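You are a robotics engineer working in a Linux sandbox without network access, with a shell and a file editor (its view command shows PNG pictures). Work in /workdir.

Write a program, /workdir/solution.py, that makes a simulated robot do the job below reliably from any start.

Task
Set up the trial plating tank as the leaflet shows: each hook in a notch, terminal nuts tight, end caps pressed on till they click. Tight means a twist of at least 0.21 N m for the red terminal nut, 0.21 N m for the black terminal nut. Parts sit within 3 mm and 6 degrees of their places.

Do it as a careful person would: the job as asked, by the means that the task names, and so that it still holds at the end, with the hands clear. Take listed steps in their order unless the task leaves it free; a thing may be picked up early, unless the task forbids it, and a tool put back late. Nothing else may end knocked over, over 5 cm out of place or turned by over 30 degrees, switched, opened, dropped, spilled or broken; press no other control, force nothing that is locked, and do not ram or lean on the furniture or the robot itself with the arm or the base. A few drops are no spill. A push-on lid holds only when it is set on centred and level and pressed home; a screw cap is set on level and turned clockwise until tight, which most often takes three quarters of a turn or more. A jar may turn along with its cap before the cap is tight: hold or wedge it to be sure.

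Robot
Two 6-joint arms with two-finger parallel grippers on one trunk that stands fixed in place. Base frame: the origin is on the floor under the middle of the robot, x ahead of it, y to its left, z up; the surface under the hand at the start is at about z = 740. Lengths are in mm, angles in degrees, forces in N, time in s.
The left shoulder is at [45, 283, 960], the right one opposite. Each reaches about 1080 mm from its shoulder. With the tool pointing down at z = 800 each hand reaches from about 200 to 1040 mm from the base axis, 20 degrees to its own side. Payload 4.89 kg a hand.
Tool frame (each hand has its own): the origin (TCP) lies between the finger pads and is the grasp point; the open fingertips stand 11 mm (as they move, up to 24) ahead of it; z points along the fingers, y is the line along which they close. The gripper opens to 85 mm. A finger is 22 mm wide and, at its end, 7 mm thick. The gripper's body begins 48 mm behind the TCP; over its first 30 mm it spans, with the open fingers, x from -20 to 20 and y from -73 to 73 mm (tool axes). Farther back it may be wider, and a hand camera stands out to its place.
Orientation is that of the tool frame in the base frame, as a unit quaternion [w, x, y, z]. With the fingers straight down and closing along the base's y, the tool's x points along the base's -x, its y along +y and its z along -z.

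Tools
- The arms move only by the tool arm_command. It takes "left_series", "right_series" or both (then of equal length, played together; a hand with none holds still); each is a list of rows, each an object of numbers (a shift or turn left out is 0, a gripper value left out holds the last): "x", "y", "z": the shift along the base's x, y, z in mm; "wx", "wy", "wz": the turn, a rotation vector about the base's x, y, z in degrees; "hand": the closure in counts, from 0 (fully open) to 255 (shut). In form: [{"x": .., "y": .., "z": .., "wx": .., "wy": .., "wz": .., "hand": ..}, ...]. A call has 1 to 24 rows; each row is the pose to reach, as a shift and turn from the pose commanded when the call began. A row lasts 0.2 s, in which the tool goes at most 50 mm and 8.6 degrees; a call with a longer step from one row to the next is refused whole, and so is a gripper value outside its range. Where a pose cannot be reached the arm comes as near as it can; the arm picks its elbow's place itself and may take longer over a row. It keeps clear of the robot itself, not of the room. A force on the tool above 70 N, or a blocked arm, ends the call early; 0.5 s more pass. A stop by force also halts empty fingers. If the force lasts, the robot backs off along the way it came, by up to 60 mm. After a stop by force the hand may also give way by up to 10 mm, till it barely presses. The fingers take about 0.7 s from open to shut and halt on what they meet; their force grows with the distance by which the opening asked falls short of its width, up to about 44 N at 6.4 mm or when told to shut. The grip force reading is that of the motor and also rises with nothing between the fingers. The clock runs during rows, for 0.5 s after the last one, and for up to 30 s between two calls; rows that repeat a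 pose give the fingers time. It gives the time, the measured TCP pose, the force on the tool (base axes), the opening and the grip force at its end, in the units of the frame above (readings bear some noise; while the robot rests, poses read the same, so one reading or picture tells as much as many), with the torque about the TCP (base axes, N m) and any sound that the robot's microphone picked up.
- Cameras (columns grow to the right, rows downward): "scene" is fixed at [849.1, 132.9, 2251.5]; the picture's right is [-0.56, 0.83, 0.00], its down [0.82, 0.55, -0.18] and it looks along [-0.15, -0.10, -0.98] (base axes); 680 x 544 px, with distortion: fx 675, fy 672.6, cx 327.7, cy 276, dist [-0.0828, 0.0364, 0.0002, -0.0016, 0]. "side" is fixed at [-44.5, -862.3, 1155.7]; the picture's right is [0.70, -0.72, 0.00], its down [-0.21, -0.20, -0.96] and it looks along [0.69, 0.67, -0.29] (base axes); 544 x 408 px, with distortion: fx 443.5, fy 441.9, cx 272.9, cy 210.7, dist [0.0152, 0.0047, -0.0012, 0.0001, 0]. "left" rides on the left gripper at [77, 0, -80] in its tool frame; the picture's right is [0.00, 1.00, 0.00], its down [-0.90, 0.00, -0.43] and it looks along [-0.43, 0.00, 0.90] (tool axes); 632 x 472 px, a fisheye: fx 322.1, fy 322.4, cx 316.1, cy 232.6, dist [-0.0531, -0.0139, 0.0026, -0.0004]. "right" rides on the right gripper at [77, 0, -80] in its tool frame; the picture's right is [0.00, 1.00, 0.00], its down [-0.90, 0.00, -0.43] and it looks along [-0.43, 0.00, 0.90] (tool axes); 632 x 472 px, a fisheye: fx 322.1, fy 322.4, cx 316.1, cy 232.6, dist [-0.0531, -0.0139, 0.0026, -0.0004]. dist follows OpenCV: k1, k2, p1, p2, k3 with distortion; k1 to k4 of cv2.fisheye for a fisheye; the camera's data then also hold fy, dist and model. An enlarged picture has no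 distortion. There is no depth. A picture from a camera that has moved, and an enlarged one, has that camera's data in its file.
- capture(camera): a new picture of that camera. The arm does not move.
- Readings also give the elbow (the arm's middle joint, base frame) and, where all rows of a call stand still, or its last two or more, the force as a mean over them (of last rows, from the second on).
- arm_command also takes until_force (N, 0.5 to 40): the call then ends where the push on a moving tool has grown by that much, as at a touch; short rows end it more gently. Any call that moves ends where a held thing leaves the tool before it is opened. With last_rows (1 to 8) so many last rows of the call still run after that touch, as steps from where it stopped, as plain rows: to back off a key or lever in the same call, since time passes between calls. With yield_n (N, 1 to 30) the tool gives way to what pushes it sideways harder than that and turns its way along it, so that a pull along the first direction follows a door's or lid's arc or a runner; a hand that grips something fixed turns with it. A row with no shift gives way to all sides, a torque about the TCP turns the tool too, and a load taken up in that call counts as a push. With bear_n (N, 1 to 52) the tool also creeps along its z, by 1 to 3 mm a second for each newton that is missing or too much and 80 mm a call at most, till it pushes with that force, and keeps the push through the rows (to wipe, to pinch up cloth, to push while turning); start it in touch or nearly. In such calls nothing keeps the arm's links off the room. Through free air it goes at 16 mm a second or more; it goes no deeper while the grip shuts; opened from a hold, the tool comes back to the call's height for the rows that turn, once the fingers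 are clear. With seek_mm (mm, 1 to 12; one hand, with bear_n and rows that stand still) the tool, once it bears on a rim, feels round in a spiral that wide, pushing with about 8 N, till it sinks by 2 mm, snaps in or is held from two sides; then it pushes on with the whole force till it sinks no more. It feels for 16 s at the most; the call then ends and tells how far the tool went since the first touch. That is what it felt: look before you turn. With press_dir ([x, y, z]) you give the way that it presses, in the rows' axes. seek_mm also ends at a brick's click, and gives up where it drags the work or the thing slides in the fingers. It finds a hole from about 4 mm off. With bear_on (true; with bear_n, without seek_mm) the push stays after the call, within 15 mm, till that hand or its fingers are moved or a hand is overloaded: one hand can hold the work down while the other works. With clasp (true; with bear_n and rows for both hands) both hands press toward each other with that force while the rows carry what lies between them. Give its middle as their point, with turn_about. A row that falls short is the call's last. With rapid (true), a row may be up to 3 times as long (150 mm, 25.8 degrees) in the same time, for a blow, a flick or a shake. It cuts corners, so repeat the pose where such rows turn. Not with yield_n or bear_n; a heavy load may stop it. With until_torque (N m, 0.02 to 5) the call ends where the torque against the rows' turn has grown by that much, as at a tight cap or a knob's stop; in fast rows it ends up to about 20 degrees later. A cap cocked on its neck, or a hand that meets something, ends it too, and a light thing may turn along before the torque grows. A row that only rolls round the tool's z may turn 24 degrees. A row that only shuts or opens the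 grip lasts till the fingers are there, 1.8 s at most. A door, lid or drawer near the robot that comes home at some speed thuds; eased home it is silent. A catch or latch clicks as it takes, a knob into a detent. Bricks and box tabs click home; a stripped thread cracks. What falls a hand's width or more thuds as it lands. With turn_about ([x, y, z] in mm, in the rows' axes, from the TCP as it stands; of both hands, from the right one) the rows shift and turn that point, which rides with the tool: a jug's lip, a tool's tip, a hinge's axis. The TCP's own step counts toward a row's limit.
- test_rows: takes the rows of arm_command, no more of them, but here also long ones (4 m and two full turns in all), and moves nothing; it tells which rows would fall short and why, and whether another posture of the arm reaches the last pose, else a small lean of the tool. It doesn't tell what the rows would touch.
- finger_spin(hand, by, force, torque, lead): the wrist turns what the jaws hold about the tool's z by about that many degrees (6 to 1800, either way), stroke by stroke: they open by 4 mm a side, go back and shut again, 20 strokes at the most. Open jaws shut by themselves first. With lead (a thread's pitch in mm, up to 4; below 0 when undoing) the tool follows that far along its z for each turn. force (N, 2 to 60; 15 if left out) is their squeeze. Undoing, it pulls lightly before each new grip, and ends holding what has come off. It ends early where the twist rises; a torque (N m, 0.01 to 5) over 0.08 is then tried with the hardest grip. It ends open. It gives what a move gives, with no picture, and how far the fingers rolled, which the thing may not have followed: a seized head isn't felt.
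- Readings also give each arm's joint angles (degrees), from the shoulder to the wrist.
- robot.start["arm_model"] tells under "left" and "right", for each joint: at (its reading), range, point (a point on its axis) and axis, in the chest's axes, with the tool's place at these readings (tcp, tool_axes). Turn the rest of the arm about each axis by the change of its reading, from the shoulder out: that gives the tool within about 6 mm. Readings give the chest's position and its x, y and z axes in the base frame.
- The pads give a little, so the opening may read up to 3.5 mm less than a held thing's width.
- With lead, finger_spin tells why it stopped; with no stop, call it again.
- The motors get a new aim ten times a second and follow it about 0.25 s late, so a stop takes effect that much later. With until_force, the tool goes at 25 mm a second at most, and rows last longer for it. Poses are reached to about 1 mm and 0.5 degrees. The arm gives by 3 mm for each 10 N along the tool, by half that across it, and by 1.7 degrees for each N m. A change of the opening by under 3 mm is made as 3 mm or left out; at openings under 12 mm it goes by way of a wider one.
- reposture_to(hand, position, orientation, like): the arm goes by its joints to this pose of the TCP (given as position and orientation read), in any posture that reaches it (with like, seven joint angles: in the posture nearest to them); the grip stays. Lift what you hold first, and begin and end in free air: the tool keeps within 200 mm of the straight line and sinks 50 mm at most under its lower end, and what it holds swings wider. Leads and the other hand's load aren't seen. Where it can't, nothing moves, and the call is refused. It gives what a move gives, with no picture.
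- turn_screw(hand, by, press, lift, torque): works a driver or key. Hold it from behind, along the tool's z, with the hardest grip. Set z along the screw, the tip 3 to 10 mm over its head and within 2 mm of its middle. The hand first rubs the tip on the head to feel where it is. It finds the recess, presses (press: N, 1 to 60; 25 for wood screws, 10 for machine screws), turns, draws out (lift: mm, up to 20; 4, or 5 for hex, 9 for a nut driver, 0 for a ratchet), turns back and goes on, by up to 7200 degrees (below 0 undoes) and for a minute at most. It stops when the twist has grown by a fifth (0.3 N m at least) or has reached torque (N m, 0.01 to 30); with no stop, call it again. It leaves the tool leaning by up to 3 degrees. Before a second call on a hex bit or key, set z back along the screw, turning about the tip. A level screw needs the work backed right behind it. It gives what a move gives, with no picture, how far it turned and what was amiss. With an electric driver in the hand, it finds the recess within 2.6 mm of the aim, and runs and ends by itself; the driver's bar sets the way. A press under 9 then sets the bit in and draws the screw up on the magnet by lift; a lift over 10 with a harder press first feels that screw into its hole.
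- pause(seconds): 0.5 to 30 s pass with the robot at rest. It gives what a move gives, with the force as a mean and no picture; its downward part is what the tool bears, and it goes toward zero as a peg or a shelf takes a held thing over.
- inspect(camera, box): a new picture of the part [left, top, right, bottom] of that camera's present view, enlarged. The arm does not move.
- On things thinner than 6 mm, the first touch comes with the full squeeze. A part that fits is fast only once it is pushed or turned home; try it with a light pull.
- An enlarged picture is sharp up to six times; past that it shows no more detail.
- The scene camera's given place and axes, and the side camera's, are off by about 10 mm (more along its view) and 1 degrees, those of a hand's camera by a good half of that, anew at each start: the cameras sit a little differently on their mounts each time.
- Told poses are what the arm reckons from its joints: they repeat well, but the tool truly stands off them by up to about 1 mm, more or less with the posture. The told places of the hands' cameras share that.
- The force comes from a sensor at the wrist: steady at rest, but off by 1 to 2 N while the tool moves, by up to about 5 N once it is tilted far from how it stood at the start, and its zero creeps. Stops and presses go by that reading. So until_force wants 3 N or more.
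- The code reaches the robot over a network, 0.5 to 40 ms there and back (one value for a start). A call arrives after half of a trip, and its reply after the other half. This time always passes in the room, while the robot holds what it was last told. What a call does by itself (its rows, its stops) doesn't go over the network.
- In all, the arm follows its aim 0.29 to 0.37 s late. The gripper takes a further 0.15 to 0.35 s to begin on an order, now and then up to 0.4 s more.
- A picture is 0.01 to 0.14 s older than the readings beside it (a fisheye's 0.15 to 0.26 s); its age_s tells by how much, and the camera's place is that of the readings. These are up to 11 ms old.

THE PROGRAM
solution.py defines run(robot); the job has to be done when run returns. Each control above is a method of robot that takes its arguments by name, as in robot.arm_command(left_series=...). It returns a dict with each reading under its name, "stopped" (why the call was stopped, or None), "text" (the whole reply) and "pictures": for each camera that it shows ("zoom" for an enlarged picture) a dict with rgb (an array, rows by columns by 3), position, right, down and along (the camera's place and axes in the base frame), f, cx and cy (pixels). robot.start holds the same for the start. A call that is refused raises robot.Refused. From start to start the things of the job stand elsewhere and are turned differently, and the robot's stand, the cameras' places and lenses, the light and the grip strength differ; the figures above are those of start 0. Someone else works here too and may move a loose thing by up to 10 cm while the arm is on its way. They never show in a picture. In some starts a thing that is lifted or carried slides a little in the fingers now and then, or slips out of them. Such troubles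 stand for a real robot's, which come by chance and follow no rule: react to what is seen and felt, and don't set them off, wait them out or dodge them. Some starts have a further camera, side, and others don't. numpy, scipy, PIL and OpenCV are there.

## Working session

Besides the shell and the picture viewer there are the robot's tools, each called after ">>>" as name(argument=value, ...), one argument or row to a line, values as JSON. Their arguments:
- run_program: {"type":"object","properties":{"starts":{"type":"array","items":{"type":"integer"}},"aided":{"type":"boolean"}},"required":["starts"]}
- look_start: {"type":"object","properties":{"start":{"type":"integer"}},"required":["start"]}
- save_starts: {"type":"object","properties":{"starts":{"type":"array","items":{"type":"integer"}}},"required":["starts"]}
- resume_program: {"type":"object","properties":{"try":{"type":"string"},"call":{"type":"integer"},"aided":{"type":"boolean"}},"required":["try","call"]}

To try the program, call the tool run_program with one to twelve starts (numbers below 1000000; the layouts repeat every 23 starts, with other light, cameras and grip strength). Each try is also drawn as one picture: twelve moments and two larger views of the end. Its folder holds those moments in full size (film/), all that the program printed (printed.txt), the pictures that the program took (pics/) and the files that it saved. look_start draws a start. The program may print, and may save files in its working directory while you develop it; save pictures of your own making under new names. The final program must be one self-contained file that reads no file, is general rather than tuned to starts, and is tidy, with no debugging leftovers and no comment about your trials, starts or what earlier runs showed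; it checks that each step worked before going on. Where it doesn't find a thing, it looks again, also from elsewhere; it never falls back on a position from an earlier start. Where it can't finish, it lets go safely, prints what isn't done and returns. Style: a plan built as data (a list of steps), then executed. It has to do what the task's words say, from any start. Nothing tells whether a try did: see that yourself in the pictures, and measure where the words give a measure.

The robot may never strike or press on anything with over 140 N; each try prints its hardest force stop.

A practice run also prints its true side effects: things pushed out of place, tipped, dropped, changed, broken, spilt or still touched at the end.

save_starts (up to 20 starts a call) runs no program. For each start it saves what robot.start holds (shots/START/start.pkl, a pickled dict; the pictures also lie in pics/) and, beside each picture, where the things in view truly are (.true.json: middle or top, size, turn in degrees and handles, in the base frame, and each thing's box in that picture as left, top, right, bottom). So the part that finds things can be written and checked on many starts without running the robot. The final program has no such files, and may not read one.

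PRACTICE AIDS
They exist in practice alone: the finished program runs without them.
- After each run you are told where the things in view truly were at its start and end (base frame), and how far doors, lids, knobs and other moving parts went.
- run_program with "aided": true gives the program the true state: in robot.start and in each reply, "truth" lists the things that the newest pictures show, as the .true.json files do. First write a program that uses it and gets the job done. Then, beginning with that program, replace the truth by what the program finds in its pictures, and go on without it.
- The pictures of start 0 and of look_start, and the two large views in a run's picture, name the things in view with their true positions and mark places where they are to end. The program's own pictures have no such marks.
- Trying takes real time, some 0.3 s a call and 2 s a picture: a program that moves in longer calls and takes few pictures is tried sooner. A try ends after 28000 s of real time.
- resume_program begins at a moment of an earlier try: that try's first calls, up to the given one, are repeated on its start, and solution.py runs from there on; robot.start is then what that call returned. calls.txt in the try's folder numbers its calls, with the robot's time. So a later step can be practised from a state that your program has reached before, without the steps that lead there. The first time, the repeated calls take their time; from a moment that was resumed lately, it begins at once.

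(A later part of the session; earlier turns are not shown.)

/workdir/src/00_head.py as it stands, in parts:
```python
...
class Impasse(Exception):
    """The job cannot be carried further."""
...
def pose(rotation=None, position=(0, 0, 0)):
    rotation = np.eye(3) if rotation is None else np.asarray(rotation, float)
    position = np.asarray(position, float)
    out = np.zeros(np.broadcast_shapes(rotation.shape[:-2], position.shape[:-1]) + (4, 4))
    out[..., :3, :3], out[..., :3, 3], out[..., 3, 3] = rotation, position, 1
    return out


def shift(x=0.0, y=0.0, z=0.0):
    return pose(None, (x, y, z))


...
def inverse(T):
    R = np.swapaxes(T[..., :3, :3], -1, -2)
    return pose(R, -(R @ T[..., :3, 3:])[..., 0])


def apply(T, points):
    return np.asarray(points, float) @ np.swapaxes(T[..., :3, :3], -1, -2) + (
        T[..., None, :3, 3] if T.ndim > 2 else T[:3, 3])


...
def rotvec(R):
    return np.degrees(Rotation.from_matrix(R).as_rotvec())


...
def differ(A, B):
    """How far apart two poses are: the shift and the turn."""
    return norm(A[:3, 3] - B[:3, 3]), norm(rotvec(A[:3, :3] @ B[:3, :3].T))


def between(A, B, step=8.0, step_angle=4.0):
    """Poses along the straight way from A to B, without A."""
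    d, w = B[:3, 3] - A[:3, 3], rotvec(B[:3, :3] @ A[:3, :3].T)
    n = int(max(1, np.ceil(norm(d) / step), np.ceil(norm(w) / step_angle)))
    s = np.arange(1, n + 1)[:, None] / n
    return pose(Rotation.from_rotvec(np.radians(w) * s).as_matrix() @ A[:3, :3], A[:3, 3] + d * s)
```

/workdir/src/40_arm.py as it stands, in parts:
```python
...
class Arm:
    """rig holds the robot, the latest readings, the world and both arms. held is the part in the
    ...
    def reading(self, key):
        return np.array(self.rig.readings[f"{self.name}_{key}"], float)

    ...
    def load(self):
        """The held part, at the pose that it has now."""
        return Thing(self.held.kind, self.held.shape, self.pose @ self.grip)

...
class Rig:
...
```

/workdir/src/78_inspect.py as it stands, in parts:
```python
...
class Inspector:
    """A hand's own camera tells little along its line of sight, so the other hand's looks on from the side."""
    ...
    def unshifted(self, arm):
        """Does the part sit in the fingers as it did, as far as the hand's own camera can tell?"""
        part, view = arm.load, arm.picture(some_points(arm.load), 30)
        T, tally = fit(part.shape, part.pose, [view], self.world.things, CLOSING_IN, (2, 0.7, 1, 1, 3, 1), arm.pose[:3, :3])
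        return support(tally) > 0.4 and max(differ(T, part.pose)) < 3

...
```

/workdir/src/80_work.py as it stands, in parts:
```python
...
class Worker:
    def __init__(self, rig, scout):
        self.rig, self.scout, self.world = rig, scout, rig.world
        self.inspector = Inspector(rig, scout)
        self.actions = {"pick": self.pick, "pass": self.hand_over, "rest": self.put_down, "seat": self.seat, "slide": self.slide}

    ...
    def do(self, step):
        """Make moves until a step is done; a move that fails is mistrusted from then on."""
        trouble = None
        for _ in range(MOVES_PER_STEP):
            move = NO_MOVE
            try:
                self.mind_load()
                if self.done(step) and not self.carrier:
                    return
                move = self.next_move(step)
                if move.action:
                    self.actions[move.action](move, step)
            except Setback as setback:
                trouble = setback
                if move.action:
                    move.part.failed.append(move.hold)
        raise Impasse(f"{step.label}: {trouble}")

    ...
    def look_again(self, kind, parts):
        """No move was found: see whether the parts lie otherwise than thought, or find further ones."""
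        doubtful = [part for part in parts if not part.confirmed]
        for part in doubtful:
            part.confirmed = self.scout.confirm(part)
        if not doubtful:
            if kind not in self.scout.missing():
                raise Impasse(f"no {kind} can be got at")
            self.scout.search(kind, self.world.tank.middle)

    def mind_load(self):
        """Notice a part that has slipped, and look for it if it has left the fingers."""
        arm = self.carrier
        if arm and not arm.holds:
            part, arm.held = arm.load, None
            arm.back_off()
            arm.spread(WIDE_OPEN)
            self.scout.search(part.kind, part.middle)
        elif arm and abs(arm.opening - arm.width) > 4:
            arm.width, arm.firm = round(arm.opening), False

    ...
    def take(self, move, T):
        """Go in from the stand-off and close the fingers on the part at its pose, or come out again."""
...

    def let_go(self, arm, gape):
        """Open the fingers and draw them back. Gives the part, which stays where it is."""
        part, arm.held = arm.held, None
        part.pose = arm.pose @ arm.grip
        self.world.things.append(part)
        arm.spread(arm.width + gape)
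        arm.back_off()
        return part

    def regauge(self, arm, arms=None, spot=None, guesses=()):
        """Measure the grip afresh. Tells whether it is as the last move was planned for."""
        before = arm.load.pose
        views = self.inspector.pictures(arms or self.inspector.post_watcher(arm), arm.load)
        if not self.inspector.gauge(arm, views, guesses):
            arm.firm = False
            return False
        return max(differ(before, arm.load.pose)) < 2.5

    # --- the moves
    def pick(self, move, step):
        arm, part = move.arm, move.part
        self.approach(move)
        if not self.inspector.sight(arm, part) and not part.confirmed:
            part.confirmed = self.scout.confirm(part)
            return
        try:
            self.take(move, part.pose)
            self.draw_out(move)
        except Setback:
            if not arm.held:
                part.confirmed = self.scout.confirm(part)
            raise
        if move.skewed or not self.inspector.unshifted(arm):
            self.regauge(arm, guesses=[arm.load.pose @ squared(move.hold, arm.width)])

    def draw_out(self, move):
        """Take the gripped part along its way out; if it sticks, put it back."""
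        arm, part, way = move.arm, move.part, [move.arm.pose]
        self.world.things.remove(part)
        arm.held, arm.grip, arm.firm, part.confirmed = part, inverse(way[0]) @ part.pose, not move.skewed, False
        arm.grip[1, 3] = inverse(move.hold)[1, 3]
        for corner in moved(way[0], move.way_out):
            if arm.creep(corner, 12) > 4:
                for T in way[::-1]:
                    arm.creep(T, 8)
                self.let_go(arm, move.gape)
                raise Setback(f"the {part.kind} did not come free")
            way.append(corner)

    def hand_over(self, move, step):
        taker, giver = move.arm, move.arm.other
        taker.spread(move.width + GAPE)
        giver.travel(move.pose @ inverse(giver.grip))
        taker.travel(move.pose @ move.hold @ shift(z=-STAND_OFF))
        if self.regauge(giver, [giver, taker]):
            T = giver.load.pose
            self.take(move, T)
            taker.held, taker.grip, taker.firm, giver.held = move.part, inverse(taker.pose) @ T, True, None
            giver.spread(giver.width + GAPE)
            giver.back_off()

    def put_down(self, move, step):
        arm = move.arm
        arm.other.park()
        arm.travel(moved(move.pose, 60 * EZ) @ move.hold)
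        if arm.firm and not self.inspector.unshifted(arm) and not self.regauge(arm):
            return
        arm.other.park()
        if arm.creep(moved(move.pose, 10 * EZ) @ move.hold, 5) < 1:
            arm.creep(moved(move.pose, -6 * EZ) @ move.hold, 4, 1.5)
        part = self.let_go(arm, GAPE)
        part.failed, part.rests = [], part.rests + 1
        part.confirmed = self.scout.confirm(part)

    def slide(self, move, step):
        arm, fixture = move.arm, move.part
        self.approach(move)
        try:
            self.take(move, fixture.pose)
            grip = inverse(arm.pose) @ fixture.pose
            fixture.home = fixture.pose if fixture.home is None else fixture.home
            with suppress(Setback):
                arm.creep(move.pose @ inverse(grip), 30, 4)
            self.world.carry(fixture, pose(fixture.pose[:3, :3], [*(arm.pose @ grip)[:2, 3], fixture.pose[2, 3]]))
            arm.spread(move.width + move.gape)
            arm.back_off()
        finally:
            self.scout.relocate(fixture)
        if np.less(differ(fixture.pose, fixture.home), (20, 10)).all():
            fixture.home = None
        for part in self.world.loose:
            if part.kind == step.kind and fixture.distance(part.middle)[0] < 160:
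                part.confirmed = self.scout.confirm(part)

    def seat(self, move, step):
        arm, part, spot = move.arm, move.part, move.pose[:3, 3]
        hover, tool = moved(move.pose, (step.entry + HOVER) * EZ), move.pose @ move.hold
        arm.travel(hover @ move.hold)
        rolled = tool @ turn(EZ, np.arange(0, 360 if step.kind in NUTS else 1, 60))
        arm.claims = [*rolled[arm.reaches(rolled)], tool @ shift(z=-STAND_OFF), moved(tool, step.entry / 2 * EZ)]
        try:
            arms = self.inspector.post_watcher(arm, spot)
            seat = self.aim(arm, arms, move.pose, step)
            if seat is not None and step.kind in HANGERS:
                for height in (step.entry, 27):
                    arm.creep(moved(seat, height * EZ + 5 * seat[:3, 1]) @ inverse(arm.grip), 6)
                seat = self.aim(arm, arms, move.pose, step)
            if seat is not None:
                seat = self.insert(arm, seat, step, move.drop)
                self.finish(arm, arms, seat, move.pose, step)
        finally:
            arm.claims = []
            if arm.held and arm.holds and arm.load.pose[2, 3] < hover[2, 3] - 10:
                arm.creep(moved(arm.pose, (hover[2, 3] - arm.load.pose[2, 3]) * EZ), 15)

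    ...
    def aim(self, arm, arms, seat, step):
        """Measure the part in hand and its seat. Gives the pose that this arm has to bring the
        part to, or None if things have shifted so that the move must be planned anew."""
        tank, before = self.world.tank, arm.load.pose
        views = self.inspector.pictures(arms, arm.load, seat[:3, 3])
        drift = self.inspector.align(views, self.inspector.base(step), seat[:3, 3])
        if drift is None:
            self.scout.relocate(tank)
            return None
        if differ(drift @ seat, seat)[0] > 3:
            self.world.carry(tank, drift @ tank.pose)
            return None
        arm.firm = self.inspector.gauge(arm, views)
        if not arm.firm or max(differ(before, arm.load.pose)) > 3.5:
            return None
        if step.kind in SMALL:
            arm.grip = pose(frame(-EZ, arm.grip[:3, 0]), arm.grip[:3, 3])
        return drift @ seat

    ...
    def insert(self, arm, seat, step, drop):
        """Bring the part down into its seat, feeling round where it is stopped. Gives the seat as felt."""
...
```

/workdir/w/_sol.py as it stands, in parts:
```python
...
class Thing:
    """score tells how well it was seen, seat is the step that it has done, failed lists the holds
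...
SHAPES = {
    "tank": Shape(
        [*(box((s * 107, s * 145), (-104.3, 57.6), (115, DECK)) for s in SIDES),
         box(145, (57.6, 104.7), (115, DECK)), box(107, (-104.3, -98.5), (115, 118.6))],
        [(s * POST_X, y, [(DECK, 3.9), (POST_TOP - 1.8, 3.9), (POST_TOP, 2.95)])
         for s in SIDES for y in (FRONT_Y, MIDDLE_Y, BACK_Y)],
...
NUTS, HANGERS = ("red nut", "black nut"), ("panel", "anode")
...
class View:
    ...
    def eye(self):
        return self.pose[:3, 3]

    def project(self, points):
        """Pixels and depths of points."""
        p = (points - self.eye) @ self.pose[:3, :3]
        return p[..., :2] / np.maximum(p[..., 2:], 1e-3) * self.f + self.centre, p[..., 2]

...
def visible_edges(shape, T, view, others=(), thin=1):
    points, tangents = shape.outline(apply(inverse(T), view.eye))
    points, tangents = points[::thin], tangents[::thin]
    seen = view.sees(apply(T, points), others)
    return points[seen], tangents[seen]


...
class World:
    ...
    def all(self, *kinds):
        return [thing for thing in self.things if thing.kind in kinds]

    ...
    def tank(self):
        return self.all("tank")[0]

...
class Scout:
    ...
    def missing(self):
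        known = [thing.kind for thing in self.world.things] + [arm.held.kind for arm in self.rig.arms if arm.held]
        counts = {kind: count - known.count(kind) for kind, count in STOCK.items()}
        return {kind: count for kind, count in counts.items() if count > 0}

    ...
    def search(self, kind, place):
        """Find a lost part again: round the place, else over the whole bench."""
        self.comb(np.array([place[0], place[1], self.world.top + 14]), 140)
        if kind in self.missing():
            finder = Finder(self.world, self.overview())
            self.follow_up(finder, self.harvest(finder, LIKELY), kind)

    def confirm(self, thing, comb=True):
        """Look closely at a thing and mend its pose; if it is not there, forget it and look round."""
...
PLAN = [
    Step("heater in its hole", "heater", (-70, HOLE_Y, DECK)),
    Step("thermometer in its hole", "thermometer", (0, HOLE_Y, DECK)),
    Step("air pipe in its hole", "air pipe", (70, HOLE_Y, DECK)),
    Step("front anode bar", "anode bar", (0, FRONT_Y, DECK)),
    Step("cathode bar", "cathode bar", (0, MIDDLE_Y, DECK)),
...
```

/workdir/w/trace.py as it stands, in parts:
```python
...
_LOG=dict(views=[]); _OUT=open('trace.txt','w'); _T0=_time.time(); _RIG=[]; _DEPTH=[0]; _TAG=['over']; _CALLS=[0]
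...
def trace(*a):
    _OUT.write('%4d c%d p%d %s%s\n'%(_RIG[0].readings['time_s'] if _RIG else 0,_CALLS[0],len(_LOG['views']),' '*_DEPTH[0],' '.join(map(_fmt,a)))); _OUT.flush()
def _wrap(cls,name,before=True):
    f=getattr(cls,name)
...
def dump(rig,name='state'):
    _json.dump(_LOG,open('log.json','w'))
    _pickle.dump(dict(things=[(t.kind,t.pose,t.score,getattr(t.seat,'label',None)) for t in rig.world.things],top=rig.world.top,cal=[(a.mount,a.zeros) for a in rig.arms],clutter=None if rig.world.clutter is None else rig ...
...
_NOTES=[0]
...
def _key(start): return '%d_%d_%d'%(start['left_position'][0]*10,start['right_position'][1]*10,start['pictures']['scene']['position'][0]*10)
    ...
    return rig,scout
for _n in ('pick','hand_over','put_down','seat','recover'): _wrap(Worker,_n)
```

```bash
cd /workdir; python3 - <<'E'
f='/workdir/src/80_work.py'; s=open(f).read()
def rep(a,b):
    global s
    assert s.count(a)==1,(s.count(a),a)
    s=s.replace(a,b)
rep('''        self.inspector = Inspector(rig, scout)
''','''        self.inspector, self.dead_ends = Inspector(rig, scout), 0
''')
rep('''        trouble = None
''','''        trouble, self.dead_ends = "too many moves", 0
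''')
a=s.index("        doubtful = [part for part in parts if not part.confirmed]"); b=s.index("    def mind_load")
s=s[:a]+'''        self.dead_ends += 1
        if self.dead_ends > 3:
            raise Impasse(f"no {kind} can be got at" if parts else f"no further {kind} was found")
        for part in parts:
            self.scout.confirm(part)
        if kind in self.scout.missing():
            self.scout.search(kind, self.world.tank.middle)

'''+s[b:]
rep('''            if not arm.held:
                part.confirmed = self.scout.confirm(part)
''','''            if not arm.held:
                self.scout.confirm(part)
''')
rep('''            return
        try:
            self.take(move, part.pose)
''','''            return
        part.confirmed = False
        try:
            self.take(move, part.pose)
''')
rep('''        arm.held, arm.grip, arm.firm, part.confirmed = part, inverse(way[0]) @ part.pose, not move.skewed, False
        arm.grip[1, 3] = inverse(move.hold)[1, 3]
''','''        self.note_grip(move, part.pose)
''')
rep('''            taker.held, taker.grip, taker.firm, giver.held = move.part, inverse(taker.pose) @ T, True, None
''','''            self.note_grip(move, T)
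            giver.held = None
''')
rep('''    def let_go(self, arm, gape):''','''    def note_grip(self, move, T):
        """The part that was at this pose is now held, midway between the pads."""
        arm = move.arm
        arm.held, arm.grip, arm.firm = move.part, inverse(arm.pose) @ T, not move.skewed
        arm.grip[1, 3] = inverse(move.hold)[1, 3]

    def let_go(self, arm, gape):''')
rep('''arms=None, spot=None, guesses=()):''','''arms=None, guesses=()):''')
rep('''        return max(differ(before, arm.load.pose)) < 2.5
''','''        return alike(before, arm.load.pose)
''')
rep('''        if not arm.firm or max(differ(before, arm.load.pose)) > 3.5:''','''        if not (arm.firm and alike(before, arm.load.pose)):''')
rep('''        part.failed, part.rests = [], part.rests + 1
        part.confirmed = self.scout.confirm(part)
''','''        part.failed, part.rests = [], part.rests + 1
        self.scout.confirm(part)
''')
rep('''        if np.less(differ(fixture.pose, fixture.home), (20, 10)).all():''','''        if alike(fixture.pose, fixture.home, 20, 10):''')
rep('''                part.confirmed = self.scout.confirm(part)

    def seat''','''                self.scout.confirm(part)

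    def seat''')
rep('''                seat = self.insert(arm, seat, step, move.drop)
''','''                seat = self.insert(arm, seat @ shift(y=-0.5 * (step.kind in HANGERS)), step, move.drop)
''')
open(f,'w').write(s)
f='/workdir/src/78_inspect.py'; s=open(f).read()
rep("part.confirmed = self.scout.confirm(part)","self.scout.confirm(part)")
rep("max(differ(T, part.pose)) < 3","alike(T, part.pose)")
open(f,'w').write(s)
f='/workdir/src/00_head.py'; s=open(f).read()
rep('''def between(A''','''def alike(A, B, distance=3.0, angle=4.0):
    return bool(np.less(differ(A, B), (distance, angle)).all())


def between(A''')
open(f,'w').write(s)
f='/workdir/w/trace.py'; s=open(f).read()
a=s.index("for _n in ('pick','hand_over'")
s=s[:a]+'''for _n in ('pick','hand_over','put_down','seat','slide','look_again'): _wrap(Worker,_n)
_wrap(Scout,'relocate'); _wrap(Inspector,'review')
_SUP=[]; _support=support
def support(t): v=_support(t); _SUP.append(v); return v
def _d(A,B): D=inverse(A)@B; return np.r_[D[:3,3],rotvec(D[:3,:3])].round(1)
def _notes(views,items):
    ims=[]
    for view in views[:4]:
        im=view.rgb[:,:,::-1].copy()
        for k,(shape,T) in enumerate(items):
            p,_=visible_edges(shape,T,view)
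            for q in view.project(apply(T,p))[0]: cv2.circle(im,tuple((q*16).astype(int)),14,[(255,0,255),(0,255,0)][k%2],-1,cv2.LINE_AA,4)
        ims.append(cv2.copyMakeBorder(im,0,max(0,700-im.shape[0]),0,0,0)[:700])
    _NOTES[0]+=1; cv2.imwrite('n%03d_c%d.jpg'%(_NOTES[0],_CALLS[0]),np.hstack(ims)); return 'n%d'%_NOTES[0]
def _spy(cls,name,report,pre=lambda *a,**k:None):
    f=getattr(cls,name)
    def g(self,*a,**k):
        n=len(_SUP); before=pre(*a,**k); r=f(self,*a,**k); trace(name,*report(self,r,before,_SUP[n:],*a,**k)); return r
    setattr(cls,name,g)
_LASTV=[]
_pic2=Arm.picture
def _picture2(self,*a,**k): v=_pic2(self,*a,**k); _LASTV[:]=[v]; return v
Arm.picture=_picture2
_spy(Inspector,'sight',lambda s,r,b,u,arm,part:(r,u[0],_d(b,part.pose)[:3],_notes(_LASTV,[(part.shape,part.pose)])),lambda arm,part:part.pose)
_spy(Inspector,'unshifted',lambda s,r,b,u,arm:(r,u[0],arm.opening,_notes(_LASTV,[(arm.held.shape,arm.load.pose)])))
_spy(Inspector,'gauge',lambda s,r,b,u,arm,views,*g:(len(views),u[0],max(u),_d(b,arm.load.pose),_notes(views,[(arm.held.shape,arm.load.pose)])),lambda arm,*a:arm.load.pose)
_spy(Inspector,'align',lambda s,r,b,u,views,base,spot:(u[0],None if r is None else (apply(r,spot)-spot)[:2].round(1),[(v.eye-e)[:2].round(1) for v,e in zip(views[1:2],b[1:])]),lambda views,*a:[v.eye.copy() for v in views])
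_sits=Inspector.sits; _LASTS=[]
def _sits2(self,T,step): _LASTS[:]=[T,_d(self.world.tank.pose@shift(*step.place),T)]; return _sits(self,T,step)
Inspector.sits=_sits2
_spy(Inspector,'shows_seated',lambda s,r,b,u,part,views:(r,u[-1],_LASTS[1] if _LASTS else '',_notes(views,[(part.shape,_LASTS[0] if _LASTS else part.pose)])),lambda *a:_LASTS.clear())
_spy(Worker,'lower',lambda s,r,b,u,arm,seat,step,drop:(r,arm.reading('ft_force').round(1)))
_spy(Worker,'tighten',lambda s,r,b,u,arm,seat:(_d(seat,arm.load.pose)[:3],))
_rcall2=Rig.call
def _rcall3(self,name,**k):
    r=_rcall2(self,name,**k)
    if r.get('heard'): trace('HEARD',str(r['heard']))
    if 'until_force' in k and r['stopped'] and 'was asked' not in r['stopped']: trace('STOPPED',str(r['stopped']))
    if name=='finger_spin': trace('spin',r['fingers rolled'])
    return r
Rig.call=_rcall3
_ml=Worker.mind_load
def _ml2(self):
    a=self.carrier
    if a and (not a.holds or abs(a.opening-a.width)>4): trace('LOAD',a,a.opening,a.width,a.load)
    _ml(self)
Worker.mind_load=_ml2
_do=Worker.do
def _do2(self,step): trace('STEP',PLAN.index(step),step); _do(self,step); dump(self.rig)
Worker.do=_do2
'''
s=s.replace("_OUT.write('%4d c%d p%d %s%s\\n'%(_RIG[0].readings['time_s'] if _RIG else 0,_CALLS[0],len(_LOG['views']),","_OUT.write('%4d c%d %s%s\\n'%(_RIG[0].readings['time_s'] if _RIG else 0,_CALLS[0],")
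open(f,'w').write(s)
open('/workdir/w/x1.py','w').write('''
_survey=Scout.survey
def _cached(self):
    import os
    rig=self.rig; f='/workdir/cache/%s.pkl'%_key(rig.robot.start); _RIG[:]=[rig]
    if os.path.exists(f):
        S=_pickle.load(open(f,'rb'))
        for a,c in zip(rig.arms,S['cal']): a.mount,a.zeros=c
        rig.world.things=[Thing(k,SHAPES[k],T,sc) for k,T,sc,_ in S['things']]; rig.world.top=S['top']; rig.world.clutter=cKDTree(S['clutter'])
    else:
        _survey(self); dump(rig,f[:-4])
    dump(rig,'survey'); trace('missing',str(self.missing()))
Scout.survey=_cached
_run=run
def run(robot):
    try: _run(robot)
    except Exception: trace(_tb.format_exc()); print(_tb.format_exc()[-400:])
    dump(_RIG[0]); print(int(_time.time()-_T0),int(_time.process_time()),_CALLS[0],len(_LOG['views'])); trace('END')
''')
E
cat > w/tr.sh <<'E'
#!/bin/bash
# tr.sh run [from-pattern] [lines]
awk -v pat="$2" 'pat==""||$0~pat{p=1} p' /workdir/runs/$1/trace.txt | sed -e 's/^ *//' -e 's/, /,/g' | awk '{k=$3} k~/^(>|STEP|!|=|STOPPED|LOAD|END)$/{printf "\n%s",$0; next} {$1="";$2=""; printf " |%s",$0}' | sed -e 's/  */ /g' | cut -c1-420 | head -${3:-80}
E
python3 w/mk.py w/trace.py w/x1.py; cat w/o1.txt | tail -6; ps aux | grep p4.py | head -3
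```

```text
2766 lines
2 sssssssrpssssppRppprprs< 32s 7:c14 rack[0, -110]c10 18:c10
3 spsssrssssssrsppppprprp 44s 5:c9
4 spssssssrsssspppppsKp 36s 8:c10 k8
5 sssssssspsssppKppppKp 27s k9 k7
6 spssspsrssssKsprpRrpppRrrrrrrrLp< 322s k7 rack[-3, -110]c14 rack[-160, 4]c15 17:c9 17:c11 17:c13 17:c15 17:c17
7 ssssspssssrsKspprpprprprp 32s k7
agent     5494  0.0  0.0   4320  2652 ?        S    18:35   0:00 grep p4.py
```

>>> run_program(
  starts=[0],
)

```text
start 0: the program ran to its end; ended at 2965 s after 1501 calls; force stops 0; side effects: pt anode is still touched; picture: runs/020_start0/film.png
truly, at the start (base frame, mm): trial tank middle [613.0, -80.0, 811.0], turned 164.0 degrees; anode bar middle [657.0, 115.0, 761.0], turned 4.0 degrees; nickel anode middle [704.0, -585.0, 745.0], turned 16.0 degrees; nickel anode middle [797.0, -400.0, 750.0], turned -27.0 degrees; cathode bar middle [651.0, 382.0, 747.0], turned 175.0 degrees; brass test panel middle [486.0, -242.0, 744.0], turned 143.0 degrees; brass test panel middle [742.0, -289.0, 752.0], turned -88.0 degrees; brass test panel middle [477.0, -428.0, 744.0], turned 84.0 degrees; anode bar middle [654.0, 157.0, 761.0], turned 4.0 degrees; nickel anode middle [615.0, -500.0, 745.0], turned 51.0 degrees; nickel anode middle [736.0, -419.0, 753.0], turned -169.0 degrees; immersion heater middle [714.0, 291.0, 820.0], turned -86.0 degrees; stem thermometer middle [725.0, 228.0, 757.0], turned 51.0 degrees; air pipe middle [656.0, 287.0, 817.0], turned -86.0 degrees; red terminal nut middle [605.0, -284.0, 751.0], turned 76.0 degrees; end cap middle [414.0, -170.0, 749.0], turned 114.0 degrees
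truly, at the end (base frame, mm): trial tank middle [611.0, -79.0, 811.0], turned 164.0 degrees; anode bar middle [604.0, -103.0, 870.0], turned 164.0 degrees; nickel anode middle [400.0, 560.0, 1070.0], turned -180.0 degrees; nickel anode middle [797.0, -400.0, 750.0], turned -27.0 degrees; cathode bar middle [618.0, -55.0, 870.0], turned 164.0 degrees; brass test panel middle [676.0, -72.0, 828.0], turned 164.0 degrees; brass test panel middle [561.0, -38.0, 828.0], turned 164.0 degrees; brass test panel middle [619.0, -55.0, 828.0], turned 164.0 degrees; anode bar middle [633.0, -8.0, 870.0], turned 164.0 degrees; nickel anode middle [615.0, -500.0, 745.0], turned 51.0 degrees; nickel anode middle [736.0, -419.0, 753.0], turned -169.0 degrees; immersion heater middle [655.0, -175.0, 833.0], turned 166.0 degrees; stem thermometer middle [588.0, -155.0, 822.0], turned -34.0 degrees; air pipe middle [521.0, -135.0, 830.0], turned -172.0 degrees; red terminal nut middle [512.0, 28.0, 884.0], turned -46.0 degrees; end cap middle [723.0, -139.0, 882.0], turned -131.0 degrees
Stopped early: front anode at -40 mm: no free way for the right arm.
Not done: front anode at -40 mm, front anode at 40 mm, back anode at -40 mm, back anode at 40 mm.
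1533 62 1501 207
```

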